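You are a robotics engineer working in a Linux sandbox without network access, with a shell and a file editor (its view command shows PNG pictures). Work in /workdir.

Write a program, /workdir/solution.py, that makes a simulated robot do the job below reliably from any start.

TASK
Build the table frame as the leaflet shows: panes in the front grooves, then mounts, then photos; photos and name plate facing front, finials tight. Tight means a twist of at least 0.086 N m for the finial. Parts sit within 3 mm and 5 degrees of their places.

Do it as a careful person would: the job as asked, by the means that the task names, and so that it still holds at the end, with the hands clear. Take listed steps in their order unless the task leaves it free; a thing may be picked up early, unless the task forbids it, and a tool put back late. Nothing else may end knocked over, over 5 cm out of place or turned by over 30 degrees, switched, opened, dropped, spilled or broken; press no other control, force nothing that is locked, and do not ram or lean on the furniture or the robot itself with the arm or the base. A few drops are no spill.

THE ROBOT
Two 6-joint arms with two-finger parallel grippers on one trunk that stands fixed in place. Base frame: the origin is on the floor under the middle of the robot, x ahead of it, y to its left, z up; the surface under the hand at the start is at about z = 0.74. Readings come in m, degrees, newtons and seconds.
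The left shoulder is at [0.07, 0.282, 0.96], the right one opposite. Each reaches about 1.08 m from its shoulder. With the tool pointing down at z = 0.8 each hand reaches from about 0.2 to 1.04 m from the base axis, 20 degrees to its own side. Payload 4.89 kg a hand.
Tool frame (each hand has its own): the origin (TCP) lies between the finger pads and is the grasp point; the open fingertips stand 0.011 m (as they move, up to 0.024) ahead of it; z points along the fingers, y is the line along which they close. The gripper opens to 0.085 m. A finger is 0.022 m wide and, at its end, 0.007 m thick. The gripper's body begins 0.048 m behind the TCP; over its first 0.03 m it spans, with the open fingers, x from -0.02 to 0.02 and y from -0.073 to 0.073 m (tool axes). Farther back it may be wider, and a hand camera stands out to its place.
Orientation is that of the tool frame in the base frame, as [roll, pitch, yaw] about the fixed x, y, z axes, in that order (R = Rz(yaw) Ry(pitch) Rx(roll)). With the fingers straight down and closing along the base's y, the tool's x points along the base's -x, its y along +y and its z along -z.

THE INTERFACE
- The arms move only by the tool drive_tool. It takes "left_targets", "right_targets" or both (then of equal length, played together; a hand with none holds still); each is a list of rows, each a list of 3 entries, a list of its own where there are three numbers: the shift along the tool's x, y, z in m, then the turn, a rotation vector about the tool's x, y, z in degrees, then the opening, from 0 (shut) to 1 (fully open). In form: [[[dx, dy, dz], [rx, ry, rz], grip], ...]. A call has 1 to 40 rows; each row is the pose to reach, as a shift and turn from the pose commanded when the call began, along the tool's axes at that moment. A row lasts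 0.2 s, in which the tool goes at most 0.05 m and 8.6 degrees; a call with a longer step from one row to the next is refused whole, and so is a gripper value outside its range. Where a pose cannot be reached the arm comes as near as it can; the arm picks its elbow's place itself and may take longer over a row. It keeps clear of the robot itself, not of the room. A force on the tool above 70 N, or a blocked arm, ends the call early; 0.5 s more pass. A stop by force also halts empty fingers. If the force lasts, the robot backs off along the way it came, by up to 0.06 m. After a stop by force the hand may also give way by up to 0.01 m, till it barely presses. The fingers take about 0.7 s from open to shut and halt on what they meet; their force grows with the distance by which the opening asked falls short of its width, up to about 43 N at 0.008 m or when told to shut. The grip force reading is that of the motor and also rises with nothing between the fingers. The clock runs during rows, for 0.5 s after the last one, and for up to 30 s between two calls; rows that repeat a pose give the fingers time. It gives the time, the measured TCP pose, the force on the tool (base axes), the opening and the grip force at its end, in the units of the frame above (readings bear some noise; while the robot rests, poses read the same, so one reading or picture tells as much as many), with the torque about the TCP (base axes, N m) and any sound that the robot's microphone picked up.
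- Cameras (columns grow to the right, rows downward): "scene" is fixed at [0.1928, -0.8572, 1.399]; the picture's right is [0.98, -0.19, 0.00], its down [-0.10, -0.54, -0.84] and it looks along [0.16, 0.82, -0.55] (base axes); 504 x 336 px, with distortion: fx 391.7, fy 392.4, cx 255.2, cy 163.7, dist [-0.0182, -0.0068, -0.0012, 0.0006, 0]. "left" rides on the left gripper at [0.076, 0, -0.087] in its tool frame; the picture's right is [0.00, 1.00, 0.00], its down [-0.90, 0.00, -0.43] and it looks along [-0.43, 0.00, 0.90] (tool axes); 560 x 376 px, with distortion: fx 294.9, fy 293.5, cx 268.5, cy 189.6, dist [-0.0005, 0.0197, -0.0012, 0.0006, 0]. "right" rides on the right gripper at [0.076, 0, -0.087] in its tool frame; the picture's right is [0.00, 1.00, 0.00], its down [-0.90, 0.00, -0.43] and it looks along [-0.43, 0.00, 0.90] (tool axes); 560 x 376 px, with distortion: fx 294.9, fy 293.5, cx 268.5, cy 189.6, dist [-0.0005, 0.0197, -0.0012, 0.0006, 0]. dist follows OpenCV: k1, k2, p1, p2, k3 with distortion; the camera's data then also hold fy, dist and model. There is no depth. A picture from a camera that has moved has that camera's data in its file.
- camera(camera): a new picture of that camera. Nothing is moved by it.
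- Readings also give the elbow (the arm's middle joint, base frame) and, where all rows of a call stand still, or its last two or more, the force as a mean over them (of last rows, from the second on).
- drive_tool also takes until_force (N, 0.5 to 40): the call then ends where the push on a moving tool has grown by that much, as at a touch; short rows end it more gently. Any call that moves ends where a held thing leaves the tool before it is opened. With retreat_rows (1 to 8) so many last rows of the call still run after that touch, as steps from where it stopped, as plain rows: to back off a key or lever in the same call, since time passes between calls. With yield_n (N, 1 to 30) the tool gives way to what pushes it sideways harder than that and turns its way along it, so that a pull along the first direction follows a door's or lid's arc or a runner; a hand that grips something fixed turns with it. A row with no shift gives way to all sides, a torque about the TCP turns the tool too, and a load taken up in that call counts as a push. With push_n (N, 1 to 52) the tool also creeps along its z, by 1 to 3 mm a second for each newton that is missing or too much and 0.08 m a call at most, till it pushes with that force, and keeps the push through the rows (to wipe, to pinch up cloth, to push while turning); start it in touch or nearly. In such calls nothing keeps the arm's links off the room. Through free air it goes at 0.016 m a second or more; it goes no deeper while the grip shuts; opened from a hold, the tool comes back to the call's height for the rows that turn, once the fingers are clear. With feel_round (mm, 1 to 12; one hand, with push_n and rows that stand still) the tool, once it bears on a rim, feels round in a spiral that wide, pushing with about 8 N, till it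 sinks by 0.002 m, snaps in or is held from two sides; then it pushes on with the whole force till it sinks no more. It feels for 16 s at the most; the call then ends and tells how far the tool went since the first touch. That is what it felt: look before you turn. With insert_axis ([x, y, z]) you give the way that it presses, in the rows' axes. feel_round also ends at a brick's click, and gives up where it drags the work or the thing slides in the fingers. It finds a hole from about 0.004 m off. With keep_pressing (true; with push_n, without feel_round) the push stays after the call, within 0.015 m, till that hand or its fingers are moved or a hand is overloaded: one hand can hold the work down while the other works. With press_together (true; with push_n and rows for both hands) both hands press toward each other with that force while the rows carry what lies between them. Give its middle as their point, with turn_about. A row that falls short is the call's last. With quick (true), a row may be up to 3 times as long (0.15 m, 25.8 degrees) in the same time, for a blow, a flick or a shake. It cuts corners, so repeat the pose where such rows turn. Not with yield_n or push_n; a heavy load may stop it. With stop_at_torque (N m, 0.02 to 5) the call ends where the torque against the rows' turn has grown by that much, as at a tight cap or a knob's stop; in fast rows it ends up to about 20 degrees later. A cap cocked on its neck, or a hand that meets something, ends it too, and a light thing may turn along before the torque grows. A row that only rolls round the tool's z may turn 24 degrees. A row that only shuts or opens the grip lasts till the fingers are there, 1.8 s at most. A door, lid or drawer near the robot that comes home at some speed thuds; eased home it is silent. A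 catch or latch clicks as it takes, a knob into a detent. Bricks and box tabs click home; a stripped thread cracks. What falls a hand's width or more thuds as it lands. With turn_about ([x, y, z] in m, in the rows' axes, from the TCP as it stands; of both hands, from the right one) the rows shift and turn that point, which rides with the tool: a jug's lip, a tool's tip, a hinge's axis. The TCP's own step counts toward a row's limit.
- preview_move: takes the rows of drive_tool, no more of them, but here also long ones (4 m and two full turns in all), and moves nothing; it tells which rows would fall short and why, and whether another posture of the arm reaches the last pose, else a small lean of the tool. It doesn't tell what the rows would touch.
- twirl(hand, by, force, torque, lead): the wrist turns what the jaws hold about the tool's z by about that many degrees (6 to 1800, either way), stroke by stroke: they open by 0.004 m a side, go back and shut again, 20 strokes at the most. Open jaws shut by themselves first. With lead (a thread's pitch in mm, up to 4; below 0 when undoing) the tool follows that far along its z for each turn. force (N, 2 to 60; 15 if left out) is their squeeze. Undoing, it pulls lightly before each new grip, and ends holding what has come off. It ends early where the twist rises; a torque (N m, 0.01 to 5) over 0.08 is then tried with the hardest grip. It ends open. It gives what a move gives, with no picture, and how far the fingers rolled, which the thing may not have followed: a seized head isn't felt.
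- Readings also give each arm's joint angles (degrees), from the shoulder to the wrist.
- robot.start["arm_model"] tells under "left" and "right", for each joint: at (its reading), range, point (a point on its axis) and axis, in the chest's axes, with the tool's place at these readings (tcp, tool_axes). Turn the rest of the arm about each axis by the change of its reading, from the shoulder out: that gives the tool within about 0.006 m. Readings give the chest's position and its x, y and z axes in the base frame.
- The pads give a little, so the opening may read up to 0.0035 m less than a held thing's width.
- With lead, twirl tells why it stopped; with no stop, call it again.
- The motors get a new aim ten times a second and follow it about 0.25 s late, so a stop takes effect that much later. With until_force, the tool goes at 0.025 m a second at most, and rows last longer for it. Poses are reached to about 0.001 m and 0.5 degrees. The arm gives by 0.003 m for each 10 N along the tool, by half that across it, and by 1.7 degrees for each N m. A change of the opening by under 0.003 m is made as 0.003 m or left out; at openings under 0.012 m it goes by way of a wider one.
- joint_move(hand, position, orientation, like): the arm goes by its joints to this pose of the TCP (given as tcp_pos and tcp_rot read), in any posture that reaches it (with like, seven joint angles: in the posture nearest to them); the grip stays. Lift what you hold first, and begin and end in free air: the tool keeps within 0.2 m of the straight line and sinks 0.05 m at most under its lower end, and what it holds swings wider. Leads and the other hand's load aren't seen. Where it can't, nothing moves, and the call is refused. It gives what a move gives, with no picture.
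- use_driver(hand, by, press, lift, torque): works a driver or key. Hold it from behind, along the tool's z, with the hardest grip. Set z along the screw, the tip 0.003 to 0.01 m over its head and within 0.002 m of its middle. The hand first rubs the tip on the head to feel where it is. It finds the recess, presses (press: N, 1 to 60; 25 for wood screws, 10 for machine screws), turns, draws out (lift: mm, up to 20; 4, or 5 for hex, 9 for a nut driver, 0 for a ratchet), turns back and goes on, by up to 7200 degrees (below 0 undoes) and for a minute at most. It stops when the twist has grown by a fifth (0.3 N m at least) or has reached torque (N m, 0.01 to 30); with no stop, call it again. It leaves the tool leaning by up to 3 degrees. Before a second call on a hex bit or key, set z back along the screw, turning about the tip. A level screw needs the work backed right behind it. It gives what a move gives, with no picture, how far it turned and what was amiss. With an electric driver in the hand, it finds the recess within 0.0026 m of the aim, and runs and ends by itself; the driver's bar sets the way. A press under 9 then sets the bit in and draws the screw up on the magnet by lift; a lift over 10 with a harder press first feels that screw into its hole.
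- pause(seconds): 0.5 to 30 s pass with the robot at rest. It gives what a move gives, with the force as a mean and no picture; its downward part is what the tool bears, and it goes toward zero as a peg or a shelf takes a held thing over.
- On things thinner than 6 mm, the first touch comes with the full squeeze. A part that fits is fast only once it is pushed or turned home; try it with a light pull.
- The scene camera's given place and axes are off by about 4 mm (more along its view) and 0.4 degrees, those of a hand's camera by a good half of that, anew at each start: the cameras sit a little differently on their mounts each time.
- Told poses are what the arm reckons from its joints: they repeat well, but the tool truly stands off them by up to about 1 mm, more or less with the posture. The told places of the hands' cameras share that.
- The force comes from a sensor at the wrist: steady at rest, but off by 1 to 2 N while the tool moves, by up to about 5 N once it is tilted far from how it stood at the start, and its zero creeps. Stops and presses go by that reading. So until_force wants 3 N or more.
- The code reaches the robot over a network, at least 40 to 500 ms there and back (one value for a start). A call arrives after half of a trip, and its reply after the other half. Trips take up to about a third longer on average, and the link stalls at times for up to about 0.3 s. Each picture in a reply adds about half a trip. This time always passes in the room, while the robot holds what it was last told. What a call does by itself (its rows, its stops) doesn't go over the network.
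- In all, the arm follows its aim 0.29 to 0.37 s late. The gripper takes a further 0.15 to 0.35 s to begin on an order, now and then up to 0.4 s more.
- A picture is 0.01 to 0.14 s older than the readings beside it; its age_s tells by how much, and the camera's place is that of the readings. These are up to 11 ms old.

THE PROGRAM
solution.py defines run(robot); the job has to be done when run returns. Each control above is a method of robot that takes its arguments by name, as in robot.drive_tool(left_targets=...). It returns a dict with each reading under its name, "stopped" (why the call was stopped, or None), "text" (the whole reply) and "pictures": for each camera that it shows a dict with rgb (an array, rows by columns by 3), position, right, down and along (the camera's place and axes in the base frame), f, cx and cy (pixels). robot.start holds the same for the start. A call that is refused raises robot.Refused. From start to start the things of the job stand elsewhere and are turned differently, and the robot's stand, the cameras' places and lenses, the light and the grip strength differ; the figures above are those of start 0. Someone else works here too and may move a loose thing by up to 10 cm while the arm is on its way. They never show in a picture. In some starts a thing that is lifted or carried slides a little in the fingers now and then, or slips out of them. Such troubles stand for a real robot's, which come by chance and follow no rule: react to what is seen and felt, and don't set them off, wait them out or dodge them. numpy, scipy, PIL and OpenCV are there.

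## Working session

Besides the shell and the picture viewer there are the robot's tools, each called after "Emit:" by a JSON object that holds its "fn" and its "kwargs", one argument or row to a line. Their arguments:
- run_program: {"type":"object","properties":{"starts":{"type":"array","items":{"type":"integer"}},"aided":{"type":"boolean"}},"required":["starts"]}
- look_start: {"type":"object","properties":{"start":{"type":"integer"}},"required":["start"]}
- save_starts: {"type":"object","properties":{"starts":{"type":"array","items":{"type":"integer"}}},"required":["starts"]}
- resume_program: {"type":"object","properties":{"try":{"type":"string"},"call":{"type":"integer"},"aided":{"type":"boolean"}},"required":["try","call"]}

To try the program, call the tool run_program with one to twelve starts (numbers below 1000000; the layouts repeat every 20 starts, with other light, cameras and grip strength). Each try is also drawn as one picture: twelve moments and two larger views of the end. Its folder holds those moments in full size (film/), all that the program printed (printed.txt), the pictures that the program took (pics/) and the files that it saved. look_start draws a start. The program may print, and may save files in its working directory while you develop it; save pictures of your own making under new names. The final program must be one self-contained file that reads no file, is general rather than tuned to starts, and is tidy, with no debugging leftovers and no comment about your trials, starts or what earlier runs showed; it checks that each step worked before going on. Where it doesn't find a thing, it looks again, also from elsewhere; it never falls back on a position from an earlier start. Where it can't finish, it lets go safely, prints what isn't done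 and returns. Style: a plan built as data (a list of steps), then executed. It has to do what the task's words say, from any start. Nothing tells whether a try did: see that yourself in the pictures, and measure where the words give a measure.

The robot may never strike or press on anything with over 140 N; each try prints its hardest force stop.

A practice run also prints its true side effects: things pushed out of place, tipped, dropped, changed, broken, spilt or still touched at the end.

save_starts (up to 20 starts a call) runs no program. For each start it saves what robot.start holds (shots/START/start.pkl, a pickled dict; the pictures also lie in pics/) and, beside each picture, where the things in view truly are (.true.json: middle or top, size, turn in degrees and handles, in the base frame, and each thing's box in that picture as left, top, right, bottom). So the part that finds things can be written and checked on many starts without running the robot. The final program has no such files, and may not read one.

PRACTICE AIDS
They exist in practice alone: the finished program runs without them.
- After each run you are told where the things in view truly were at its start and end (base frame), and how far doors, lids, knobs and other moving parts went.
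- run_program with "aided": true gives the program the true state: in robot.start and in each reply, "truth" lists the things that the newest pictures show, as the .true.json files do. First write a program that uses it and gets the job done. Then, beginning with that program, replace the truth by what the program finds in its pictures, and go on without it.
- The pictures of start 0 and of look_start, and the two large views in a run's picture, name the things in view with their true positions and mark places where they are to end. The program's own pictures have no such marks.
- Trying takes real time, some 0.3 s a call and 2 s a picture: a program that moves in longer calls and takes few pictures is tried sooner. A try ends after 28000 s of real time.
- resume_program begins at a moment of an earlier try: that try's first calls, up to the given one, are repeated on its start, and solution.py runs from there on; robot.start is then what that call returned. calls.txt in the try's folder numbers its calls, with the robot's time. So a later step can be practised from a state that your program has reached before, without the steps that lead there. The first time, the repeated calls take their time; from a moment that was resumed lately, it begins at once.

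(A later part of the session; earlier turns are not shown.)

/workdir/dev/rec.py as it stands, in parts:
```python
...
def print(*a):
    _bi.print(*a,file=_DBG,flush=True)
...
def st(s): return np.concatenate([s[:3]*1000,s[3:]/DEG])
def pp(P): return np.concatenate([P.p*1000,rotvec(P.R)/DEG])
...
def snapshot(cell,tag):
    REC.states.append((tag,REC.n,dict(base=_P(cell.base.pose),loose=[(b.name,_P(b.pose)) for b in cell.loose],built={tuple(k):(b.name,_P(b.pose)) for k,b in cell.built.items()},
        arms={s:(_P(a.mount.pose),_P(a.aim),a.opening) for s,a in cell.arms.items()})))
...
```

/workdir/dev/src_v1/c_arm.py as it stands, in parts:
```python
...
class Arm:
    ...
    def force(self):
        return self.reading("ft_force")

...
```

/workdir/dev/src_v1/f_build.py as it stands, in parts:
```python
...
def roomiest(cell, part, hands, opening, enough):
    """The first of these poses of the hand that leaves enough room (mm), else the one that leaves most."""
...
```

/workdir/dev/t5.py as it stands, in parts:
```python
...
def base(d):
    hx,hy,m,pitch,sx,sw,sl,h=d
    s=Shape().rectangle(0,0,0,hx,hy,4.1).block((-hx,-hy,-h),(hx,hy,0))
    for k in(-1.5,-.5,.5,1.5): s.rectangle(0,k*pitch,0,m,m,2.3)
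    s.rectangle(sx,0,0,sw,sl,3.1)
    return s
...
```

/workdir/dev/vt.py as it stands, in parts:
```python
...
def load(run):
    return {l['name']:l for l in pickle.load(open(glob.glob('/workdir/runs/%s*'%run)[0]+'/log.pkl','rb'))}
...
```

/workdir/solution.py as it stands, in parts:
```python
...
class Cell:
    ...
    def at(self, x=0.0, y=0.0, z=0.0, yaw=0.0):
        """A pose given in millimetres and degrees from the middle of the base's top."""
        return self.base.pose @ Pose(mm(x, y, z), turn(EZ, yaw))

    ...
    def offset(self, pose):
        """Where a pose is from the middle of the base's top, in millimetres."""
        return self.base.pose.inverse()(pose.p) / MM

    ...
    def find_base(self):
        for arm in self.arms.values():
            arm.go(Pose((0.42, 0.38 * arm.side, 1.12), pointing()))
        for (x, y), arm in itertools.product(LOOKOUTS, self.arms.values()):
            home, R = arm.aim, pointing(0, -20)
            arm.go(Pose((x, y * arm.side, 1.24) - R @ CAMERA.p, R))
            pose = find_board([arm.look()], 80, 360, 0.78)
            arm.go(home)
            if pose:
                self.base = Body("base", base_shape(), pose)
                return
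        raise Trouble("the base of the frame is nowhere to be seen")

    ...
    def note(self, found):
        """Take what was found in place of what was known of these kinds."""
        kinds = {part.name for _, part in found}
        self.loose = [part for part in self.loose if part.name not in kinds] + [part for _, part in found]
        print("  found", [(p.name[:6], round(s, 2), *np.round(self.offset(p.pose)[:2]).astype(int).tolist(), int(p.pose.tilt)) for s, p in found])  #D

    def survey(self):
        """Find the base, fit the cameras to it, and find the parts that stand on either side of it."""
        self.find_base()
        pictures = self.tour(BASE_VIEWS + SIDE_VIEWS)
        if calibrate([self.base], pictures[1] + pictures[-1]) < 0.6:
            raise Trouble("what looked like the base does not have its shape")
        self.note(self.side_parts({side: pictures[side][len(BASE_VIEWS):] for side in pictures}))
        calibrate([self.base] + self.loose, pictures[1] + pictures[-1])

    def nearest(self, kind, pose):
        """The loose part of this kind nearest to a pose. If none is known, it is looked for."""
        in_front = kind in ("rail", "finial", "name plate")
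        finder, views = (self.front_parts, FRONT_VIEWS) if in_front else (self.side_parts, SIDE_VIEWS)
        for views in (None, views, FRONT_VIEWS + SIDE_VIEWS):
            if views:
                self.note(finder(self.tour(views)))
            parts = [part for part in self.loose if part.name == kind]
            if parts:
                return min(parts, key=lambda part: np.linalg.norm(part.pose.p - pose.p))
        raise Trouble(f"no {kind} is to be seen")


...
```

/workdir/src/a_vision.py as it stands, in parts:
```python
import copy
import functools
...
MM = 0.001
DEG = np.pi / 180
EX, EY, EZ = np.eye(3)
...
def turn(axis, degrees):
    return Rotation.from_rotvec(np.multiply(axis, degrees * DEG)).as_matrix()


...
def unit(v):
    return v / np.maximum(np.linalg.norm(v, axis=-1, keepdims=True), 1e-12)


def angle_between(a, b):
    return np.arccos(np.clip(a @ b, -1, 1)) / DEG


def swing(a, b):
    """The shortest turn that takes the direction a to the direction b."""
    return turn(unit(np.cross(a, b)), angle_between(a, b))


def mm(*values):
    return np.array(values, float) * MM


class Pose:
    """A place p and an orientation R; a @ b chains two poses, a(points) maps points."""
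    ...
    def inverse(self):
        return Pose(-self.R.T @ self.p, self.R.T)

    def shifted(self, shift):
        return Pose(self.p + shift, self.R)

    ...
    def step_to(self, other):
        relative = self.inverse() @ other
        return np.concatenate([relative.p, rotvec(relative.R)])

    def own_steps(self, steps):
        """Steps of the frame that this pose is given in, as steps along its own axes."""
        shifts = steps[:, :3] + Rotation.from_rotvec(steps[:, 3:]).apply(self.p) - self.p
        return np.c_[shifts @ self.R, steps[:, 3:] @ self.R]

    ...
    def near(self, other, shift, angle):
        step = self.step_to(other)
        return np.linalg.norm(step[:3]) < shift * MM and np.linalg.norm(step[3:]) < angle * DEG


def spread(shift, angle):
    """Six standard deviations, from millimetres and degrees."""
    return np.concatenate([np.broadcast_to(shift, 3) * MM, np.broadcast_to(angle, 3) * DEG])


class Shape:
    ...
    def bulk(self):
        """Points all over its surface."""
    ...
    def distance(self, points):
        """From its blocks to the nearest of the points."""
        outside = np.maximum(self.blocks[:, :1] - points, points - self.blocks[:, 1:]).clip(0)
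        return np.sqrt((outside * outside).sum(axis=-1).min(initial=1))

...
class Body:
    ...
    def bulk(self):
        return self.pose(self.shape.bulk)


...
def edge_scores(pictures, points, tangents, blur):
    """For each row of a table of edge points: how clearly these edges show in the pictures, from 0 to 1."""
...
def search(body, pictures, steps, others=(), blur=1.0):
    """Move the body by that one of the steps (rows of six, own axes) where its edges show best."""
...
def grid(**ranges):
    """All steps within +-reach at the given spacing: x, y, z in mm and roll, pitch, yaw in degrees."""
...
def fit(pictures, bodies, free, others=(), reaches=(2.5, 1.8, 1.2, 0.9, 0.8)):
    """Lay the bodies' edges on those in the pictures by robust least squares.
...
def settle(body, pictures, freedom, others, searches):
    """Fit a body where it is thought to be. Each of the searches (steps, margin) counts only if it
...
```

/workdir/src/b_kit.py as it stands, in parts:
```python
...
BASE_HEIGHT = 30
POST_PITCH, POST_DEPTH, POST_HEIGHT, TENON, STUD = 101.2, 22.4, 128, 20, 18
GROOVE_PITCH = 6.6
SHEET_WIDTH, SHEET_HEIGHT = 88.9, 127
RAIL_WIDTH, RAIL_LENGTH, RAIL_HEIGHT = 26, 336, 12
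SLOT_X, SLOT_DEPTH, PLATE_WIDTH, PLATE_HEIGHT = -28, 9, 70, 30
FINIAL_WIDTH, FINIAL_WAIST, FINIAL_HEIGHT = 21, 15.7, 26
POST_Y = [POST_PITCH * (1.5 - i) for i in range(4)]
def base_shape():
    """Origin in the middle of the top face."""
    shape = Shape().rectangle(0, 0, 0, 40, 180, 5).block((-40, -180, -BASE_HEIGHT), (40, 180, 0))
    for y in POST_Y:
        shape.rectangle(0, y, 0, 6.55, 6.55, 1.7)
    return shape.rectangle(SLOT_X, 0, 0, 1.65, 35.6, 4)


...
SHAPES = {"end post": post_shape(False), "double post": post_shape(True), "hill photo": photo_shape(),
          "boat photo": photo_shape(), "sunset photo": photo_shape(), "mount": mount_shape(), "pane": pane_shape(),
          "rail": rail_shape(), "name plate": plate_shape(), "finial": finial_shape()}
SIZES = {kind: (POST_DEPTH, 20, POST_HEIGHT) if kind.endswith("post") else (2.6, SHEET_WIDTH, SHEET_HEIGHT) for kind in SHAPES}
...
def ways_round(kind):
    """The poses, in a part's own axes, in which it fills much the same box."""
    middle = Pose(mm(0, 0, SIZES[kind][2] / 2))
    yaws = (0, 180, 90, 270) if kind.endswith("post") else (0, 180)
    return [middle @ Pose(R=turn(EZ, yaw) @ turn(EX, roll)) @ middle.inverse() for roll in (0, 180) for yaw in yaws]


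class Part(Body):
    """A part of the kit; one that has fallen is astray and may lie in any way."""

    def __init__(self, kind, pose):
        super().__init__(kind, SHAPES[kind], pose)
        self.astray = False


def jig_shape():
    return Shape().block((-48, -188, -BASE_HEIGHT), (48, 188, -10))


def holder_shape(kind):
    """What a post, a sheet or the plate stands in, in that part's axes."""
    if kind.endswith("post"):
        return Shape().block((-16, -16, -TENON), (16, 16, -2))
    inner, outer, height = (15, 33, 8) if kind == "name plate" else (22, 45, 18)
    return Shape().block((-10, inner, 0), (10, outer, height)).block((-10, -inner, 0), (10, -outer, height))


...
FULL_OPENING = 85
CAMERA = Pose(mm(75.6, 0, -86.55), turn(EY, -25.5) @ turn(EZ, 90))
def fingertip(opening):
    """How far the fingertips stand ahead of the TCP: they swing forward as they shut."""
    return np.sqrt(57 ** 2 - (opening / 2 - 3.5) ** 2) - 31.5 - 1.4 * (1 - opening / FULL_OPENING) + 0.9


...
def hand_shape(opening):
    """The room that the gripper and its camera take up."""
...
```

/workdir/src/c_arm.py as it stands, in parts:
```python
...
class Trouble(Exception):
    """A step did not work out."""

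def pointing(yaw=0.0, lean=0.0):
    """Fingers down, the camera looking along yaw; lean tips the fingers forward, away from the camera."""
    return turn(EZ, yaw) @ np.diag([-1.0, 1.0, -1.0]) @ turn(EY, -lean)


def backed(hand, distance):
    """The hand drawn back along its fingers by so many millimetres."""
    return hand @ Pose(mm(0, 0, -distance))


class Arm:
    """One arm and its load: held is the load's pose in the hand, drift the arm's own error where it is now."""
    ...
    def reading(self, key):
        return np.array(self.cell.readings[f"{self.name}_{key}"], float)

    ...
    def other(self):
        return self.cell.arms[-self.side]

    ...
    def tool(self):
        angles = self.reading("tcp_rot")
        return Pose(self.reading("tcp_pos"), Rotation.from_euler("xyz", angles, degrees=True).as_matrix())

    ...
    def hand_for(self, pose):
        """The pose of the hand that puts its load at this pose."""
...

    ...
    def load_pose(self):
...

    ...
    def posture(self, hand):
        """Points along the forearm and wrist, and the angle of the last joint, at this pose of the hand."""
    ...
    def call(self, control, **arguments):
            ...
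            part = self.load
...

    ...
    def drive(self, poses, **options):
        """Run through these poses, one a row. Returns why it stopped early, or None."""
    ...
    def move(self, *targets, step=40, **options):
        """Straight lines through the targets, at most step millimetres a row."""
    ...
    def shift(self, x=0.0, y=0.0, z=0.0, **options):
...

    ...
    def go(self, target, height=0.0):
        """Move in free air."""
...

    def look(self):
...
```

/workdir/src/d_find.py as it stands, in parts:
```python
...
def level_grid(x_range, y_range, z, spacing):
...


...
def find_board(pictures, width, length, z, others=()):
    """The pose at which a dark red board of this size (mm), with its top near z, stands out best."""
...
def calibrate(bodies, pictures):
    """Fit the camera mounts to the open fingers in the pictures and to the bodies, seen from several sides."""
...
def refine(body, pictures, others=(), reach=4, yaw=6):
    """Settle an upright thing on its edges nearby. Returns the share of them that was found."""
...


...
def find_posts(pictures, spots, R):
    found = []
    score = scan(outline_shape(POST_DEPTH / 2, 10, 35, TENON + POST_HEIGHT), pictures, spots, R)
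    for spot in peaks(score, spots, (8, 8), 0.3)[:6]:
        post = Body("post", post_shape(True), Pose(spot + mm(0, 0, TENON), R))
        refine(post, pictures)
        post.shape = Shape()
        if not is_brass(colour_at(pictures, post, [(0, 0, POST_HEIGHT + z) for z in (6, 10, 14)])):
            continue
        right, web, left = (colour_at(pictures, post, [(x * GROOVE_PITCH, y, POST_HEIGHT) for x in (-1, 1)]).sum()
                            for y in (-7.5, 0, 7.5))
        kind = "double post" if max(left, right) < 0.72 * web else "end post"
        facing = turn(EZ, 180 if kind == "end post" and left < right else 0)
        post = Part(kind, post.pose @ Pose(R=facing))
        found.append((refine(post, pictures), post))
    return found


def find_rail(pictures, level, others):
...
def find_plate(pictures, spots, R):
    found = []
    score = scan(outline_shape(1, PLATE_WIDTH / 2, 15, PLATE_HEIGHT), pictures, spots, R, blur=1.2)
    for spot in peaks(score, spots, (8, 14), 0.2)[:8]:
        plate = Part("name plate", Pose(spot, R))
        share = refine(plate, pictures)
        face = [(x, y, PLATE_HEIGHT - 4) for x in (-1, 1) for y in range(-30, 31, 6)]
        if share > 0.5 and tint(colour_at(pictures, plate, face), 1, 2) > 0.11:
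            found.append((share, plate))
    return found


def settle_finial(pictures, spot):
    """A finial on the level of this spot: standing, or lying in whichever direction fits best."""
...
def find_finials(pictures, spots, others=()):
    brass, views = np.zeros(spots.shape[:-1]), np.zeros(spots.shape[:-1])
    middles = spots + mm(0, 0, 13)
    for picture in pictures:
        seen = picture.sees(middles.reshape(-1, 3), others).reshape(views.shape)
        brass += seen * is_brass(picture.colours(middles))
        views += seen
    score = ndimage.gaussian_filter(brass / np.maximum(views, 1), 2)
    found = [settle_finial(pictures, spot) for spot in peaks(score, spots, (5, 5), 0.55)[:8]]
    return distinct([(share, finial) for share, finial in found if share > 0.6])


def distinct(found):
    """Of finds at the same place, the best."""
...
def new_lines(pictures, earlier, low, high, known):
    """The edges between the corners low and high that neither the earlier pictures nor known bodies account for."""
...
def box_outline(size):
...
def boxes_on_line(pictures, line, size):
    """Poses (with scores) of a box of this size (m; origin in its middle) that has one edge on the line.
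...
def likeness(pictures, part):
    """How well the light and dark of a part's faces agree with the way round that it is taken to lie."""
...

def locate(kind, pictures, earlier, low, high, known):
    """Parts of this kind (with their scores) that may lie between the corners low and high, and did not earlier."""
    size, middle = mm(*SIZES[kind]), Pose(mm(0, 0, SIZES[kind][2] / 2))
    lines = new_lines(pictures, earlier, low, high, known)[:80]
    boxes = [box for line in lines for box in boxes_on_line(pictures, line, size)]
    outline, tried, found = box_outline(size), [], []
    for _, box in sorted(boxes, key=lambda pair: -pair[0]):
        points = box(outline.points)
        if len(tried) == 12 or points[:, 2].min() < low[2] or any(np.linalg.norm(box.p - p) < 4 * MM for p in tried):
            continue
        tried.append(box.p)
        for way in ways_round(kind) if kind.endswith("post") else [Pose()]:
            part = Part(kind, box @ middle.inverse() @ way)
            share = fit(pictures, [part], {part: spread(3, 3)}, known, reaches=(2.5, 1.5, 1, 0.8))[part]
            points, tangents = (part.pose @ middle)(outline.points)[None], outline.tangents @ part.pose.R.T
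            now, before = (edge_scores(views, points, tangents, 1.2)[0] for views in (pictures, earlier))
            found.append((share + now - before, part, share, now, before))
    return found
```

```bash
cd /workdir && python3 - <<'E'
f='src/d_find.py'
s=open(f).read()
a=s.index("def locate")
s=s[:a]+'''def locate(kind, pictures, earlier, low, high, known):
    """A part of this kind that lies between the corners low and high and did not earlier, or None."""
    size, middle = mm(*SIZES[kind]), Pose(mm(0, 0, SIZES[kind][2] / 2))
    lines = new_lines(pictures, earlier, low, high, known)[:80]
    boxes = [box for line in lines for box in boxes_on_line(pictures, line, size)]
    outline, tried, found = box_outline(size), [], []
    for _, box in sorted(boxes, key=lambda pair: -pair[0]):
        too_low = box(outline.points)[:, 2].min() < low[2]
        if len(tried) == 12 or too_low or any(np.linalg.norm(box.p - place) < 4 * MM for place in tried):
            continue
        tried.append(box.p)
        for way in ways_round(kind) if kind.endswith("post") else [Pose()]:
            part = Part(kind, box @ middle.inverse() @ way)
            share = fit(pictures, [part], {part: spread(3, 3)}, known, reaches=(2.5, 1.5, 1, 0.8))[part]
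            points, tangents = (part.pose @ middle)(outline.points)[None], outline.tangents @ part.pose.R.T
            now, before = (edge_scores(views, points, tangents, 1.2)[0] for views in (pictures, earlier))
            found.append((share + now - before, part))
    score, part = max(found, key=lambda pair: pair[0], default=(0, None))
    print("  locate", kind, len(lines), np.round(sorted(f[0] for f in found)[::-1][:6], 2), part and pp(part.pose))  #D
    return part if score > 1.0 else None
'''
s=s.replace('''    return distinct([(share, finial) for share, finial in found if share > 0.6])''','''    return distinct([(share, finial) for share, finial in found if share > 0.6])''')
open(f,'w').write(s)
f='src/b_kit.py'
s=open(f).read()
s=s.replace('''    """A part of the kit; one that has fallen is astray and may lie in any way."""

    def __init__(self, kind, pose):
        super().__init__(kind, SHAPES[kind], pose)
        self.astray = False
''','''    """A part of the kit; home is where it was found. One that has fallen is astray and may lie in any way."""

    def __init__(self, kind, pose):
        super().__init__(kind, SHAPES[kind], pose)
        self.home, self.astray = pose, False
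''')
open(f,'w').write(s)
E
cat > src/e_cell.py <<'E'


# ---------------------------------------------------------------- the bench (mm from the middle of the base's top)

LOOKOUTS = [(0.40, 0.08), (0.30, 0.25), (0.52, 0.25)]
BASE_VIEWS = [(-60, 30, 280, 0, -10), (0, 130, 280, -90, 0), (-160, 120, 280, -35, 15)]
SIDE_VIEWS = [(-230, 250, 320, 10, 5), (-230, 400, 320, -10, 5), (-100, 420, 320, -20, 0),
              (10, 350, 320, 0, -5), (-100, 250, 320, 20, 0)]
FRONT_VIEWS = [(-130, 250, 280, -90, -5), (-230, 170, 270, -30, -5), (-190, 50, 280, 0, -20)]
ROUND_VIEWS = [(0, 0, 360, 0, -22), (-130, -100, 360, 20, -8), (-130, 100, 360, -30, -8), (10, 150, 360, -90, -5),
               (90, 60, 360, -90, -18), (70, -90, 360, -70, -28)]
SEARCH_PLACES = [(-100, 0), (-100, 300), (-100, -300), (60, 0), (60, 330), (60, -330)]
CLEAR = POST_HEIGHT + RAIL_HEIGHT + FINIAL_HEIGHT + 15
MAT, TABLE, BACK_OF_MAT = -BASE_HEIGHT, -BASE_HEIGHT - 12, 150


class Cell:
    """The robot, the base of the frame, and the parts: loose ones, fallen ones not yet found, and those built in."""

    def __init__(self, robot):
        self.robot, self.readings = robot, robot.start
        self.arms = {1: Arm(self, "left"), -1: Arm(self, "right")}
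        self.base, self.fixtures, self.first_pictures = None, [], []
        self.loose, self.fallen, self.built, self.failed_grips = [], [], {}, []

    def at(self, x=0.0, y=0.0, z=0.0, yaw=0.0):
        """A pose given in millimetres and degrees from the middle of the base's top."""
        return self.base.pose @ Pose(mm(x, y, z), turn(EZ, yaw))

    def hand_at(self, x, y, z, yaw=0.0, lean=0.0):
        return self.at(x, y, z) @ Pose(R=pointing(yaw, lean))

    def offset(self, pose):
        """Where a pose is from the middle of the base's top, in millimetres."""
        return self.base.pose.inverse()(pose.p) / MM

    def level(self, z):
        return self.base.pose.p[2] + z * MM

    def arm_for(self, pose):
        return self.arms[1 if self.offset(pose)[1] > 0 else -1]

    @property
    def frame(self):
        return [self.base, *self.built.values()]

    @property
    def known(self):
        return self.frame + self.fixtures + self.loose

    def obstacles(self, but=None):
        """Points on all that a hand has to keep off. What stands behind the mat counts as a wall."""
        wall = self.base.pose(np.mgrid[BACK_OF_MAT + 15:BACK_OF_MAT + 16, -500:501:12, MAT:130:12].reshape(3, -1).T * MM)
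        return np.vstack([wall] + [body.bulk for body in self.known if body is not but])

    def spots(self, x_range, y_range, spacing, z=MAT):
        return self.base.pose(level_grid(mm(*x_range), mm(*sorted(y_range)), z * MM, spacing))

    def viewing_hand(self, arm, x, y, z, yaw, lean):
        """The hand's pose for this place of the camera, given as for the left arm and mirrored for the right."""
        hand = self.hand_at(x, y * arm.side, z, yaw * arm.side, lean)
        return hand.shifted(-hand.R @ CAMERA.p)

    def view(self, arm, *viewpoint):
        arm.go(self.viewing_hand(arm, *viewpoint))
        return arm.look()

    def park(self, arm):
        home = self.hand_at(-40, 400 * arm.side, 340, -45 * arm.side)
        if not arm.tool.near(home, 5, 5):
            arm.go(home)

    def tour(self, views, x=0.0, y=0.0):
        """The pictures of each arm from those of these views, counted from (x, y), that it can reach."""
        pictures = {side: [] for side in self.arms}
        for side, arm in self.arms.items():
            for dx, dy, *rest in views if y * side > -130 else []:
                viewpoint = x + dx, y * side + dy, *rest
                if arm.posture(self.viewing_hand(arm, *viewpoint)).in_reach:
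                    self.park(arm.other)
                    arm.opening = FULL_OPENING
                    pictures[side].append(self.view(arm, *viewpoint))
        return pictures

    def find_base(self):
        for arm in self.arms.values():
            arm.go(Pose((0.42, 0.38 * arm.side, 1.12), pointing()))
        for (x, y), arm in itertools.product(LOOKOUTS, self.arms.values()):
            home, R = arm.aim, pointing(0, -20)
            arm.go(Pose((x, y * arm.side, 1.24) - R @ CAMERA.p, R))
            pose = find_board([arm.look()], 80, 360, 0.78)
            arm.go(home)
            if pose:
                self.base = Body("base", base_shape(), pose)
                return
        raise Trouble("the base of the frame is nowhere to be seen")

    def side_parts(self, pictures):
        found = []
        for side in pictures:
            spots = self.spots((-200, BACK_OF_MAT), (170 * side, 470 * side), 2.5)
            for finder in (find_posts, find_sheets):
                found += finder(pictures[side], spots, self.base.pose.R)
        return found

    def front_parts(self, pictures):
        pictures = pictures[1] + pictures[-1]
        found = find_finials(pictures, self.spots((-280, -50), (-330, 330), 2), self.frame)
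        if ("rail", 0) not in self.built:
            found += find_rail(pictures, self.level(MAT), self.frame)
        return found + find_plate(pictures, self.spots((-270, -50), (-120, 120), 2), self.base.pose.R)

    def note(self, found):
        """Take what was found in place of what was known of these kinds."""
        kinds = {part.name for _, part in found}
        self.loose = [part for part in self.loose if part.name not in kinds] + [part for _, part in found]
        print("  found", [(p.name[:6], round(s, 2), *np.round(self.offset(p.pose)[:2]).astype(int).tolist(), int(p.pose.tilt)) for s, p in found])  #D

    def survey(self):
        """Find the base, fit the cameras to it, and find the parts and what they stand in."""
        self.find_base()
        pictures = self.tour(BASE_VIEWS + SIDE_VIEWS)
        self.first_pictures = pictures[1] + pictures[-1]
        if calibrate([self.base], self.first_pictures) < 0.6:
            raise Trouble("what looked like the base does not have its shape")
        self.note(self.side_parts({side: pictures[side][len(BASE_VIEWS):] for side in pictures}))
        calibrate([self.base] + self.loose, self.first_pictures)
        pictures = self.tour(FRONT_VIEWS)
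        self.first_pictures += pictures[1] + pictures[-1]
        self.note(self.front_parts(pictures))
        self.fixtures = [Body("jig", jig_shape(), self.base.pose)]
        self.fixtures += [Body("holder", holder_shape(part.name), part.pose)
                          for part in self.loose if part.name not in ("rail", "finial")]
        for picture in self.first_pictures:
            picture.slopes.clear()

    def lose(self, part, pose):
        """Note that a part is out of hand and has to be found again; it was last at this pose."""
        for arm in self.arms.values():
            if arm.load is part:
                arm.load = None
        self.loose = [other for other in self.loose if other is not part]
        part.pose = pose
        self.fallen.append(part)

    def seek(self, part, guesses=()):
        """Look all round the place where a part was last: at the guessed poses first, then anywhere.
        What is found joins the loose parts. Returns whether it was."""
        x, y, _ = self.offset(part.pose @ Pose(mm(0, 0, SIZES[part.name][2] / 2)))
        pictures = self.tour(ROUND_VIEWS, np.clip(x, -100, 60), np.clip(y, -420, 420))
        pictures = pictures[1] + pictures[-1]
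        print("  VIEWS", repr(part.name), [p.call for p in pictures])  #D
        fit(pictures, self.frame + self.loose, {picture.slack: spread(0.5, 0.05) for picture in pictures})
        last = part.pose
        for guess in guesses:
            part.pose = guess
            share = settle(part, pictures, spread(1, 1.5), self.known, [(grid(z=(24, 0.5)), 0.05)])
            print("  guess", round(share, 2), st(guess.step_to(part.pose)))  #D
            if share > 0.6 and guess.step_to(part.pose)[2] > -2 * MM:
                break
        else:
            found = self.find_stray(part.name, pictures, x, y)
            if not found:
                return False
            ways = [Pose()] if part.name.endswith(("post", "finial")) else ways_round(part.name)
            part.pose = min((found.pose @ way for way in ways), key=lambda pose: np.linalg.norm(last.step_to(pose)[3:]))
        part.astray = not part.pose.near(part.home, 2.5, 3)
        print("  sought", part.name, self.offset(part.pose), pp(part.pose)[3:], part.astray)  #D
        self.loose.append(part)
        return True

    def find_stray(self, kind, pictures, x, y):
        if kind != "finial":
            low, high = self.at(x - 250, y - 280, TABLE - 4).p, self.at(min(x + 250, 280), y + 280, 290).p
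            return locate(kind, pictures, self.first_pictures, low, high, self.known)
        found = []
        for z in (MAT, TABLE, 0, POST_HEIGHT + RAIL_HEIGHT):
            x_range = (-45, 45) if z >= 0 else (-260, 260)
            found += find_finials(pictures, self.spots(x_range, (y - 260, y + 260), 2, z), self.frame)
        known = np.array([body.pose.p for body in self.known])
        print("  finials", [(round(s, 2), *np.round(self.offset(p.pose)).astype(int).tolist(), int(p.pose.tilt)) for s, p in distinct(found)])  #D
        return next((finial for _, finial in distinct(found) if cdist(known, [finial.pose.p]).min() > 10 * MM), None)

    def nearest(self, kind, pose):
        """The loose part of this kind to use at a pose, one that is astray before all others.
        If none is known, it is looked for where such parts stand, and then all over the bench."""
        def at_hand():
            parts = [part for part in self.loose if part.name == kind]
            return min(parts, key=lambda part: (not part.astray, np.linalg.norm(part.pose.p - pose.p)), default=None)

        in_front = kind in ("rail", "finial", "name plate")
        finder, usual = (self.front_parts, FRONT_VIEWS) if in_front else (self.side_parts, SIDE_VIEWS)
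        for views in (usual, FRONT_VIEWS + SIDE_VIEWS):
            if not at_hand():
                self.note(finder(self.tour(views)))
        if at_hand() or any(self.seek(Part(kind, self.at(x, y, MAT))) for x, y in SEARCH_PLACES):
            return at_hand()
        raise Missing(f"no {kind} is to be seen")
E
python3 - <<'E'
f='/workdir/src/c_arm.py'
s=open(f).read()
s=s.replace('''def pointing(''','''class Missing(Exception):
    """A part cannot be found or reached, so trying again is of no use."""


def pointing(''',1)
open(f,'w').write(s)
E
cat > src/f_handle.py <<'E'


# ---------------------------------------------------------------- taking parts

Grip = namedtuple("Grip", "hand opening width")
Grip.__doc__ = """The hand's pose in a part's axes, how far it opens for it and how wide the part is there (mm)."""


def usual_grip(kind, arm, facing=0):
    """The grip in which a part is built in; facing is the yaw of its seat."""
    R = pointing(-90 * arm.side - facing)
    if kind.endswith("post"):
        return Grip(Pose(mm(0, 0, POST_HEIGHT - 8), R), 38, POST_DEPTH)
    if kind == "rail":
        return Grip(Pose(mm(0, 0, 2 + fingertip(RAIL_WIDTH)), R), 36, RAIL_WIDTH)
    if kind == "finial":
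        return Grip(Pose(mm(0, 0, 6 - FINIAL_WAIST + fingertip(FINIAL_WIDTH)), R), 34, FINIAL_WIDTH)
    if kind == "name plate":
        return Grip(backed(Pose(mm(0, 0, 16), pointing(0, 22)), fingertip(PLATE_WIDTH)), FULL_OPENING, PLATE_WIDTH)
    depth = 24 if kind.endswith("photo") else 17
    return Grip(Pose(mm(0, 0, SHEET_HEIGHT + fingertip(3) - depth), R), 20, SIZES[kind][0])


def inspect(cell, arm, part):
    """Look at a loose part closely from two sides, since it may have been moved."""
    cell.park(arm.other)
    arm.opening = FULL_OPENING
    x, y, _ = cell.offset(part.pose)
    top = cell.offset(Pose(part.pose(part.shape.points).max(axis=0)))[2]
    pictures = []
    for back, yaw in ((30, -45), (0, -90)):
        hand = cell.hand_at(min(x - back, -110) if top < 20 else x - back, y, top + 75, yaw * arm.side)
        arm.go(hand, 0 if pictures else cell.level(CLEAR + 30))
        pictures.append(arm.look())
    before = part.pose  #D
    if part.name == "finial":
        share, seen = settle_finial(pictures, cell.at(x, y, MAT).p)
        part.pose = seen.pose
    else:
        share = refine(part, pictures, cell.frame, yaw=2 if part.name == "rail" else 6)
    print("  inspect", part.name, round(share, 2), cell.offset(part.pose), st(before.step_to(part.pose)))  #D
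    if share < 0.45:
        cell.loose = [other for other in cell.loose if other.name != part.name]
        raise Trouble(f"the {part.name} is no longer where it was")
    part.home = part.pose


def roomy_grip(cell, arms, part, grips, enough=3.0):
    """The first of the grips, and the arm for it, with enough room (mm) on the way in; else the roomiest."""
    points = cell.obstacles(but=part if part.name == "finial" else None)
    floor = min(cell.level(MAT), part.bulk[:, 2].min()) - 2 * MM
    most, best = 0.5, None
    for grip, arm in itertools.product(grips, arms):
        hand, room = part.pose @ grip.hand, enough
        if hand.R[2, 2] > -0.45 or any(hand.near(failed, 8, 12) for failed in cell.failed_grips):
            continue
        for back, up in ((0, 0), (12, 0), (25, 0), (50, 0), (50, 30), (50, 60), (50, 100)):
            room = min(room, arm.room(backed(hand, back).shifted(mm(0, 0, up)), grip.opening, points, floor))
            if room <= most:
                break
        else:
            most, best = room, (arm, grip)
            if room == enough:
                break
    if not best:
        raise Missing(f"the {part.name} lies where the fingers cannot get at it")
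    print("  room", round(most, 1), best[0].name, pp(best[1].hand), best[1][1:], (part.pose @ best[1].hand).R[:, 2])  #D
    return best


def take(cell, arm, part, grip, height=0.0):
    """Come in along the fingers and grip the part; it then lies square between the pads."""
    hand, arm.opening = part.pose @ grip.hand, grip.opening
    arm.go(backed(hand, 50), height)
    stopped = arm.move(hand, step=10, until_force=8)
    if stopped and not arm.tool.near(hand, 3, 3):
        raise Trouble(f"the fingers met something on the way to the {part.name}")
    arm.grip(0)
    print("  take", part.name, round(arm.width, 1), st(hand.step_to(arm.tool)), arm.reading("ft_force"), arm.reading("grip_force"))  #D
    arm.least_width = 0.4 * grip.width
    if arm.width < max(grip.width - 3.5, arm.least_width):
        raise Trouble(f"the fingers did not get hold of the {part.name}")
    held, pads = arm.tool.inverse() @ part.pose, Pose(mm(0, 0, fingertip(grip.width) - 8))
    across = held.R[:, np.abs(held.R[1]).argmax()]
    held = pads @ Pose(R=swing(across * np.sign(across[1]), EY)) @ pads.inverse() @ held
    arm.load, arm.drift = part, Pose()
    arm.held = held.shifted(-EY * held(mm(0, 0, SIZES[part.name][2] / 2))[1])
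    cell.loose = [other for other in cell.loose if other is not part]


def pick_up(cell, arms, part, grips):
    """Take a part by the first of these grips that has room, and lift it. Returns the arm."""
    arm, grip = roomy_grip(cell, arms, part, grips)
    cell.park(arm.other)
    hand = part.pose @ grip.hand
    try:
        take(cell, arm, part, grip, cell.level(CLEAR + 70) if part.astray else 0)
    except Trouble:
        cell.failed_grips += [hand] if part.astray else []
        cell.lose(part, part.pose)
        raise
    if part.astray:
        arm.shift(z=80, step=5, until_force=25)
    else:
        arm.move(backed(arm.aim, 60) if part.name == "rail" else arm.aim.shifted(mm(0, 0, 40)), step=10)
    return arm


def fetch(cell, kind, seat):
    """Get a part of this kind into a hand, in its usual grip. Returns the arm."""
    facing = 180 * (seat.R[:, 0] @ cell.base.pose.R[:, 0] < 0)
    for arm in cell.arms.values():
        if arm.load:
            return regrip(cell, arm, facing)
    part = cell.nearest(kind, seat)
    arm = cell.arm_for(part.pose)
    if part.astray:
        return regrip(cell, pick_up(cell, [arm, arm.other], part, all_grips(kind)), facing)
    inspect(cell, arm, part)
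    grips = [usual_grip(kind, arm, facing)]
    if kind == "rail":
        grips = [grips[0]._replace(hand=Pose(mm(0, y, 25 * np.sin(lean * DEG)), turn(EY, -lean)) @ grips[0].hand)
                 for lean in (0, 4, 8, 12) for y in (0, 15, -15)]
    return pick_up(cell, [arm], part, grips)


# ---------------------------------------------------------------- putting parts in

Fitting = namedtuple("Fitting", "above entry span play")
Fitting.__doc__ = """How a part goes in (mm): it is watched at the height above and engages at the height entry;
it does so up to span either side of its middle, and has to be steady within play along x and y."""
NUDGES = [(0, 0), (0, 0), (0.5, 0), (-0.5, 0), (0, 0.8), (0, -0.8), (1, 0), (-1, 0), (0, 0), (0, 0)]


def carry(cell, arm, pose):
    """Bring the load to this pose, passing over everything."""
    lowest = arm.load_pose(arm.load.shape.points)[:, 2].min()
    in_front = arm.load.name == "name plate" and cell.offset(arm.tool)[0] < -BASE_HEIGHT
    arm.go(arm.hand_for(pose), arm.tool.p[2] + cell.level(25 if in_front else CLEAR) - lowest)


def both_views(cell, arm, viewpoint):
    """Pictures of both hands, set right by the edges of the frame."""
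    arm.other.opening = FULL_OPENING
    pictures = [arm.look(), cell.view(arm.other, *viewpoint)]
    slacks = {picture.slack: spread(0.7, 0.08) for picture in pictures}
    fit(pictures, cell.frame, slacks, [arm.load] if arm.load else [], reaches=(2, 1.2, 0.9))
    return pictures


def viewpoint_for(cell, arm, kind, seat):
    """From where the other hand's camera watches a part go into its seat."""
    special = {"rail": (-190, 200, 290, -45, 35), "name plate": (-120, 270, 150, -70, 35)}
    return special.get(kind, (-170, cell.offset(seat)[1] * arm.other.side + 150, 278, -40, 32))


def watch(cell, arm, viewpoint, unsure=False):
    """Measure with both cameras how the load sits in the hand; it may have slid along the pads."""
    part = arm.load
    part.pose = arm.load_pose
    pictures = both_views(cell, arm, viewpoint)
    arm.drift = pictures[0].drift
    part.pose = arm.load_pose
    if unsure:
        search(part, pictures, arm.held.own_steps(grid(x=(20, 2), z=(20, 2), pitch=(24, 1.5))), cell.frame, blur=1.6)
    own = np.abs(arm.held.R.T)
    freedom = np.concatenate([own @ mm(1, 0.3, 1), own @ (0.15, 0.4, 0.15) * DEG * (3 if unsure else 1)])
    in_hand = (arm.drift @ arm.tool).inverse() @ part.pose
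    slides = in_hand.own_steps(grid(x=(8, 1), z=(10, 1), pitch=(6, 0.5)))
    share = settle(part, pictures, freedom, cell.frame, [(grid(z=(12, 0.5)), 0.02), (slides, 0.08)])
    print("  watch", round(share, 2), st(arm.load_pose.step_to(part.pose)), round(arm.width, 1), REC.n)  #D
    if share < 0.42:
        raise Trouble(f"the {part.name} cannot be made out in the hand")
    arm.held = (arm.drift @ arm.tool).inverse() @ part.pose
    return pictures


def steady(arm, goal, fitting):
    """Bring the load over the goal. The arm's steps are coarser than the play, so it tries till one fits."""
    target = arm.hand_for(goal)
    stopped = arm.move(target, step=4, until_force=4)
    for count in range(10):
        error = goal.step_to(arm.load_pose)
        skew = abs(error[5]) * fitting.span
        if stopped or (np.abs(error[:2]) / MM + (skew, 0) < fitting.play).all():
            break
        target = target.shifted(-0.7 * goal.R @ (error[:3] * (1, 1, 0)))
        wiggle = turn(EZ, 1.5 * (-1) ** count * (skew > 0.6 * fitting.play[0]))
        arm.drive([target @ Pose(mm(0, 0, -6), wiggle)] * 2 + [target.shifted(mm(0, 0, 3)), target, target])
    print("  steady", count, bool(stopped), st(goal.step_to(arm.load_pose)))  #D
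    return stopped


def feel_in(cell, arm, seat, fitting):
    """Lower the load from above its seat till it has engaged; where it misses, measure anew."""
    carry(cell, arm, seat @ Pose(mm(0, 0, fitting.above)))
    for nudge in NUDGES:
        watch(cell, arm, viewpoint_for(cell, arm, arm.load.name, seat))
        arm.move(arm.hand_for(seat @ Pose(mm(*nudge, fitting.above))))
        stopped = (steady(arm, seat @ Pose(mm(*nudge, fitting.entry + 3)), fitting)
                   or arm.shift(z=-3 - min(7, fitting.entry - 2), step=1, until_force=4))
        print("  probe", nudge, bool(stopped), st(seat.step_to(arm.load_pose)), arm.reading("ft_force"))  #D
        if not stopped:
            return
        arm.shift(z=fitting.above - height_over(arm, seat), step=5)
    raise Trouble(f"the {arm.load.name} does not go in")


def height_over(arm, seat):
    return seat.step_to(arm.load_pose)[2] / MM


def lower(arm, seat, height=0.0, force=None):
    """Go on down to this height over the seat; with a force, till the load bears on its seat."""
    arm.shift(z=height + 2 * bool(force) - height_over(arm, seat), step=5, until_force=8)
    if force:
        arm.shift(z=-5 - force / 2, step=1, until_force=force)
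    short = height_over(arm, seat) - height
    print("  lower", st(seat.step_to(arm.load_pose)), arm.reading("ft_force"))  #D
    if short > 7:
        raise Trouble(f"the {arm.load.name} sticks {short:.0f} mm short of its place")


def release(cell, arm, opening, distance=60):
    """Let go and draw back. The part counts as fallen till it has been seen in its place."""
    part = arm.load
    cell.lose(part, arm.load_pose)
    arm.grip(opening)
    arm.move(backed(arm.aim, distance), step=15)
    return part


def confirm(cell, arm, part, seat):
    """See that the part sits at its seat."""
    arm.grip(FULL_OPENING)
    pictures = both_views(cell, arm, viewpoint_for(cell, arm, part.name, seat))
    part.pose = seat
    share = settle(part, pictures, spread(1, [0.5, 0.5, 1.5]), cell.frame, [(grid(z=(24, 0.5)), 0.05)])
    print("  confirm", part.name, round(share, 2), st(seat.step_to(part.pose)), REC.n, cell.readings["clock"])  #D
    if share < 0.5 or not part.pose.near(seat, 2.5, 4):
        raise Trouble(f"the {part.name} does not sit right")
    cell.fallen.remove(part)
    return part
E
cat > src/g_recover.py <<'E'


# ---------------------------------------------------------------- parts that lie askew

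SHOWING_HEIGHT = 370


@functools.lru_cache
def all_grips(kind):
    """Every way to grip a part over one of its edges, the surest first.

    A thin part can also be scooped: the hand is skewed against it, so one finger gets under its raised edge."""
    size, axes, grips = np.array(SIZES[kind], float), np.eye(3), []
    for (across, inward, along), sign, flip in itertools.product(itertools.permutations(range(3)), (1, -1), (1, -1)):
        width, reach = size[across], size[along] / 2 - 13
        if width > 40:
            continue
        y, z = flip * axes[across], sign * axes[inward]
        wanted = -40 if kind.endswith("post") and along == 2 else 0
        places = [place for place in range(-120, 121, 20) if abs(place) <= max(reach, 0)]
        depths = [size[inward] + 0.7] if size[inward] < 4 else [d for d in (18, 14, 10, 7) if d < size[inward]]
        skews = (0, 20, -20, 35, -35, 45, -45) if width < 4 else (0,)
        for place, depth, slant, skew, play in itertools.product(places, depths, (0, 25, -25, 45, -45), skews, (6, 3, 2)):
            middle = size[2] / 2 * EZ + place * axes[along] + z * (depth - size[inward]) / 2
            R = np.c_[np.cross(y, z), y, z] @ turn(EY, slant) @ turn(EX, skew)
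            opening = round(width / np.cos(skew * DEG) + depth * abs(np.sin(skew * DEG)) + 2 * play)
            cost = abs(place - wanted) / 40 + abs(slant) / 20 + abs(skew) / 20 - depth / 4 - play / 2
            hand = backed(Pose(middle * MM, R), fingertip(width) - depth / 2 * np.cos(skew * DEG))
            grips.append((cost, Grip(hand, opening, width)))
    return [grip for _, grip in sorted(grips, key=lambda pair: pair[0])]


def examine(cell, arm):
    """Show both sides of the load to the other hand's camera, to see how and which way round it is held."""
    part, ways = arm.load, ways_round(arm.load.name)
    merits = np.zeros(len(ways))
    for yaw in (-90, 90):
        cell.park(arm.other)
        arm.go(cell.hand_at(0, 0, SHOWING_HEIGHT, yaw * arm.side))
        pictures = watch(cell, arm, (-170, 150, SHOWING_HEIGHT, -40, 32), unsure=True)
        merits += [likeness(pictures, Part(part.name, part.pose @ way)) for way in ways]
    print("  examine", merits, pp(arm.held))  #D
    cell.park(arm.other)
    if merits.max() > merits[0] + 0.1:
        arm.held = arm.held @ ways[merits.argmax()]


def meeting(cell, giver, grip):
    """A pose of the giving hand at which the other one can take the load by this grip, or None.
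    The two hands lean toward each other, high over the frame."""
    taker = giver.held @ grip.hand
    if not 55 < taker.tilt < 125:
        return None
    own = hand_shape(round(giver.width) + 12).bulk
    if min(hand_shape(grip.opening).distance(backed(taker, back).inverse()(own)) for back in (0, 25, 50)) < 5 * MM:
        return None
    across, up = unit(EZ - taker.R[:, 2]) * giver.other.side, -unit(EZ + taker.R[:, 2])
    for yaw in (0, 25, -25):
        hand = cell.at(-40, 0, SHOWING_HEIGHT, yaw) @ Pose(R=[np.cross(across, up), across, up]) @ Pose(-taker.p / 2)
        if giver.posture(hand).in_reach and giver.other.posture(hand @ taker).in_reach:
            return hand
    return None


def hand_over(cell, giver, grips):
    """Pass the load to the other hand, by the first of these grips that the giving hand leaves free."""
    taker, part = giver.other, giver.load
    for grip in grips:
        hand = meeting(cell, giver, grip)
        if hand:
            break
    else:
        raise Trouble(f"the {part.name} cannot be passed to the other hand")
    print("  hand over", pp(grip.hand), grip[1:], pp(hand))  #D
    giver.go(hand)
    part.pose, taker.opening = giver.load_pose, grip.opening
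    taker.go(backed(part.pose @ grip.hand, 130))
    taker.move(backed(part.pose @ grip.hand, 50))
    take(cell, taker, part, grip)
    giver.load = None
    giver.grip(min(giver.width + 12, FULL_OPENING))
    giver.move(backed(giver.aim, 40), backed(giver.aim, 130), step=15)
    cell.park(giver)
    return taker


def regrip(cell, arm, facing):
    """Pass the load from hand to hand till one of them has it in its usual grip. Returns that arm."""
    kind = arm.load.name
    alike = ways_round(kind)[:{"mount": 4, "pane": 4, "rail": 4, "double post": 2}.get(kind, 1)]
    examine(cell, arm)
    for _ in range(4):
        for way in alike:
            if (arm.held @ way).inverse().near(usual_grip(kind, arm, facing).hand, 21 if kind == "rail" else 9, 13):
                arm.held, arm.load.astray = arm.held @ way, False
                return arm
        usual = usual_grip(kind, arm.other, facing)
        on_the_way = [grip for grip in all_grips(kind) if 65 < angle_between(grip.hand.R[:, 2], usual.hand.R[:, 2]) < 115]
        arm = hand_over(cell, arm, [usual._replace(hand=way @ usual.hand) for way in alike] + on_the_way)
    raise Trouble(f"the {kind} cannot be turned the right way")


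def stand_up(cell, finial):
    """Move a finial to a free spot; if it is gripped across, the hand tips so that it comes onto its foot."""
    grips = []
    for yaw, lean, roll in itertools.product(range(0, 360, 15), (25, 15, 0, -25), (0, 20, -20)):
        R = finial.pose.R.T @ turn(EZ, np.arctan2(*finial.pose.R[1::-1, 2]) / DEG + yaw) @ pointing(0, lean) @ turn(EX, roll)
        hand = backed(Pose(R=R), fingertip(FINIAL_WIDTH) - 8.5 + 14 * abs(np.sin(lean * DEG)) + abs(roll) / 4)
        grips.append((angle_between(-R[:, 2], EZ) + 60 * abs(R[2, 1]) + abs(roll), Grip(hand, 34 + 4 * (abs(R[2, 1]) > 0.5), FINIAL_WIDTH)))
    grips = [grip for _, grip in sorted(grips, key=lambda pair: pair[0])]
    arm = cell.arm_for(finial.pose)
    arm = pick_up(cell, [arm, arm.other] if finial.astray else [arm], finial, grips)
    axis, points = arm.held.R[:, 2], cell.obstacles()
    upright = -np.arctan2(axis[0], -axis[2]) / DEG
    leans = [lean for lean in (np.clip(upright, -70, 25), -55) if abs(lean - upright) < 22 and abs(axis[1]) < 0.3] + [0]
    for lean, y, x in itertools.product(leans, (120, 90, 150, 60, 30, 0, -30), (-115, -100, -135)):
        R = cell.base.pose.R @ pointing(90 * arm.side, lean)
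        hand = Pose(cell.at(x, y * arm.side, MAT + FINIAL_WAIST).p - R @ arm.held.p, R)
        if min(arm.room(hand.shifted(mm(0, 0, up)), 34, points, cell.level(MAT - 6)) for up in (0, 30, 60)) > 6:
            break
    else:
        raise Trouble("there is no room to set the finial down")
    print("  stand", upright, lean, pp(arm.held), cell.offset(hand))  #D
    arm.go(hand.shifted(mm(0, 0, 110)), cell.level(CLEAR + 60))
    arm.move(hand.shifted(mm(0, 0, 10)), step=15, until_force=6)
    arm.shift(z=-22, step=1, until_force=4)
    print("  stood", cell.offset(arm.load_pose), arm.reading("ft_force"))  #D
    release(cell, arm, 34, 35)
    cell.fallen.remove(finial)
    cell.loose.append(finial)
    finial.astray = False
    arm.shift(z=100)


def stand_back(cell):
    """Open empty fingers and park both hands."""
    for arm in sorted(cell.arms.values(), key=lambda arm: arm.load is not None):
        arm.aim = arm.tool
        if not arm.load and arm.opening == 0:
            arm.grip(min(arm.width + 10, FULL_OPENING))
        arm.move(arm.aim.shifted(mm(0, 0, 40)) if arm.load else backed(arm.aim, 50), step=10)
        cell.park(arm)


def put_down(cell):
    """Set what a parked hand holds down where it came from or, failing that, right under the hand."""
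    for arm in cell.arms.values():
        if arm.load:
            above = arm.load.home.shifted(mm(0, 0, 25))
            hand = arm.hand_for(above)
            if hand.R[2, 2] < -0.9 and arm.posture(hand).in_reach:
                carry(cell, arm, above)
            arm.shift(z=-400, step=4, until_force=4)
            release(cell, arm, min(arm.width + 12, FULL_OPENING))
            cell.park(arm)
E
rm src/f_build.py; cat > src/h_steps.py <<'E'


# ---------------------------------------------------------------- the steps

TIGHT = 0.12


def post_tops(cell):
    posts = {place: part for (kind, place), part in cell.built.items() if kind.endswith("post")}
    return np.array([cell.offset(posts[place].pose @ Pose(mm(0, 0, POST_HEIGHT))) for place in sorted(posts)])


def seat_for(cell, kind, place):
    """Where a part belongs. Parts that go on the posts follow these as they were seen to stand."""
    if kind.endswith("post"):
        return cell.at(0, POST_Y[place], 0, 180 if place == len(POST_Y) - 1 else 0)
    if kind == "name plate":
        return cell.at(SLOT_X, 0, -SLOT_DEPTH)
    tops = post_tops(cell)
    if kind == "finial":
        return cell.at(*tops[place] + (0, 0, RAIL_HEIGHT + FINIAL_WAIST))
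    if kind == "rail":
        slope, x = np.polyfit(tops[:, 1], tops[:, 0], 1)
        return cell.at(x, tops[:, 1].mean(), POST_HEIGHT, -np.arctan(slope) / DEG)
    (x, y, _), (dx, dy, _) = tops[place:place + 2].mean(axis=0), tops[place] - tops[place + 1]
    groove = {"pane": -1, "mount": 0}.get(kind, 1)
    return cell.at(x + groove * GROOVE_PITCH, y, 0, -np.arctan2(dx, dy) / DEG)


def set_post(cell, kind, seat):
    arm = fetch(cell, kind, seat)
    feel_in(cell, arm, seat, Fitting(TENON + 12, TENON, 6, (0.45, 0.45)))
    lower(arm, seat, force=15)
    return confirm(cell, arm, release(cell, arm, 38), seat)


def slide_sheet(cell, kind, seat):
    """A sheet with a neighbour behind it is let go just above that one, and slides down the rest."""
    arm = fetch(cell, kind, seat)
    feel_in(cell, arm, seat, Fitting(POST_HEIGHT + STUD + 12, POST_HEIGHT, SHEET_WIDTH / 2, (0.45, 0.6)))
    if kind.endswith("photo"):
        lower(arm, seat, force=5)
    else:
        tips = arm.held.inverse()(mm((-11, 0, fingertip(3)), (11, 0, fingertip(3))))[:, 2].min() / MM
        lower(arm, seat, height=SHEET_HEIGHT - tips + 1.5)
    return confirm(cell, arm, release(cell, arm, 14), seat)


def lay_rail(cell, kind, seat):
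    arm = fetch(cell, kind, seat)
    feel_in(cell, arm, seat, Fitting(STUD + 12, STUD, POST_Y[0], (0.7, 0.5)))
    lower(arm, seat, force=10)
    return confirm(cell, arm, release(cell, arm, 36), seat)


def set_plate(cell, kind, seat):
    """The slot is too close to the frame for fingers on the plate's faces, so they hold its ends."""
    arm = fetch(cell, kind, seat)
    feel_in(cell, arm, seat, Fitting(SLOT_DEPTH + 12, SLOT_DEPTH, PLATE_WIDTH / 2, (0.5, 0.4)))
    lower(arm, seat, force=6)
    return confirm(cell, arm, release(cell, arm, FULL_OPENING), seat)


def fetch_finial(cell, seat):
    """Get a finial into a hand from straight above; one that lies is stood on its foot first. Returns the arm."""
    for arm in cell.arms.values():
        if arm.load:
            return arm
    finial = cell.nearest("finial", seat)
    for _ in range(4):
        arm = cell.arm_for(finial.pose)
        if not finial.astray:
            inspect(cell, arm, finial)
        if finial.pose.tilt < 20:
            finial.pose, usual = Pose(finial.pose.p), usual_grip("finial", arm)
            grips = [usual._replace(hand=Pose(R=turn(EZ, yaw * arm.side)) @ usual.hand) for yaw in (0, 20, -20, 45, 70, 90)]
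            with contextlib.suppress(Missing):
                pick_up(cell, [arm], finial, grips)
                arm.held = Pose(arm.held.p, usual.hand.R.T)
                return arm
        stand_up(cell, finial)
    raise Trouble("the finial does not stay on its foot")


def screw_finial(cell, kind, seat):
    """Set the finial on the end of its stud and twirl it down till the twist has risen."""
    thread = STUD - RAIL_HEIGHT
    fitting = Fitting(thread + 12, thread, 0, (0.5, 0.5))
    started = [part for part in cell.loose if np.linalg.norm((part.pose.p - seat.p)[:2]) < 3 * MM]
    if started:
        arm, finial = cell.arm_for(seat), started[0]
        cell.park(arm.other)
        finial.pose = Pose([*seat.p[:2], finial.pose.p[2]], seat.R)
        take(cell, arm, finial, usual_grip(kind, arm))
    else:
        arm = fetch_finial(cell, seat)
        carry(cell, arm, seat @ Pose(mm(0, 0, fitting.above)))
        watch(cell, arm, viewpoint_for(cell, arm, kind, seat))
        cell.park(arm.other)
        steady(arm, seat @ Pose(mm(0, 0, thread + 3)), fitting)
        arm.shift(z=-12, step=1, until_force=4)
        print("  on stud", st(seat.step_to(arm.load_pose)))  #D
    finial, centred = arm.load, arm.tool
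    cell.lose(finial, arm.load_pose)
    arm.opening = FINIAL_WIDTH + 9
    for _ in range(4):
        reply = arm.call("twirl", hand=arm.name, by=900, lead=1.0, torque=TIGHT)
        print("  twirl", st(centred.step_to(arm.tool)), reply["stopped"])  #D
        arm.aim = arm.tool
        if reply["stopped"]:
            break
        arm.move(Pose([*centred.p[:2], arm.tool.p[2]], centred.R))
    if "torque" not in (reply["stopped"] or ""):
        raise Trouble("the finial does not come tight")
    arm.move(backed(arm.aim, 60), step=15)
    return confirm(cell, arm, finial, seat)
E
cat > src/y_plan.py <<'E'


# ---------------------------------------------------------------- the plan

Step = namedtuple("Step", "action kind place")

PLAN = [
    Step(set_post, "double post", 2), Step(set_post, "end post", 3),
    Step(set_post, "double post", 1), Step(set_post, "end post", 0),
    Step(slide_sheet, "hill photo", 0), Step(slide_sheet, "boat photo", 1), Step(slide_sheet, "sunset photo", 2),
    *(Step(slide_sheet, "mount", bay) for bay in range(3)),
    *(Step(slide_sheet, "pane", bay) for bay in range(3)),
    Step(lay_rail, "rail", 0),
    *(Step(screw_finial, "finial", place) for place in (1, 0, 2, 3)),
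    Step(set_plate, "name plate", 0),
]
ATTEMPTS = 8


def perform(cell, step):
    """Do one step. After a mishap the hands stand back, what has fallen is found, and the step is tried anew."""
    seat = seat_for(cell, step.kind, step.place)
    for attempt in range(ATTEMPTS):
        try:
            if attempt:
                stand_back(cell)
            if attempt in (3, 6):
                put_down(cell)
            while cell.fallen:
                part = cell.fallen[0]
                found = cell.seek(part, [seat, part.home])
                cell.fallen.remove(part)
                if found and step.kind != "finial" and part.pose.near(seat, 2.5, 4):
                    cell.loose.remove(part)
                    return part, seat
            return step.action(cell, step.kind, seat), seat
        except (Trouble, cell.robot.Refused) as trouble:
            print(f"{step.kind} {step.place + 1}: {trouble}")
    raise Missing(f"the {step.kind} could not be fitted in {ATTEMPTS} attempts")


def build(cell):
    for step in PLAN:
        if (step.kind, step.place) not in cell.built:
            print("STEP", step.kind, step.place, REC.n)  #D
            part, seat = perform(cell, step)
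            part.pose = Pose([*part.pose.p[:2], seat.p[2]], seat.R)
            cell.built[step.kind, step.place] = part
            cell.failed_grips.clear()
            snapshot(cell, PLAN.index(step))  #D
E
sed -i 's/^import copy$/import contextlib\nimport copy/' src/a_vision.py
```

```text
(no output)
```

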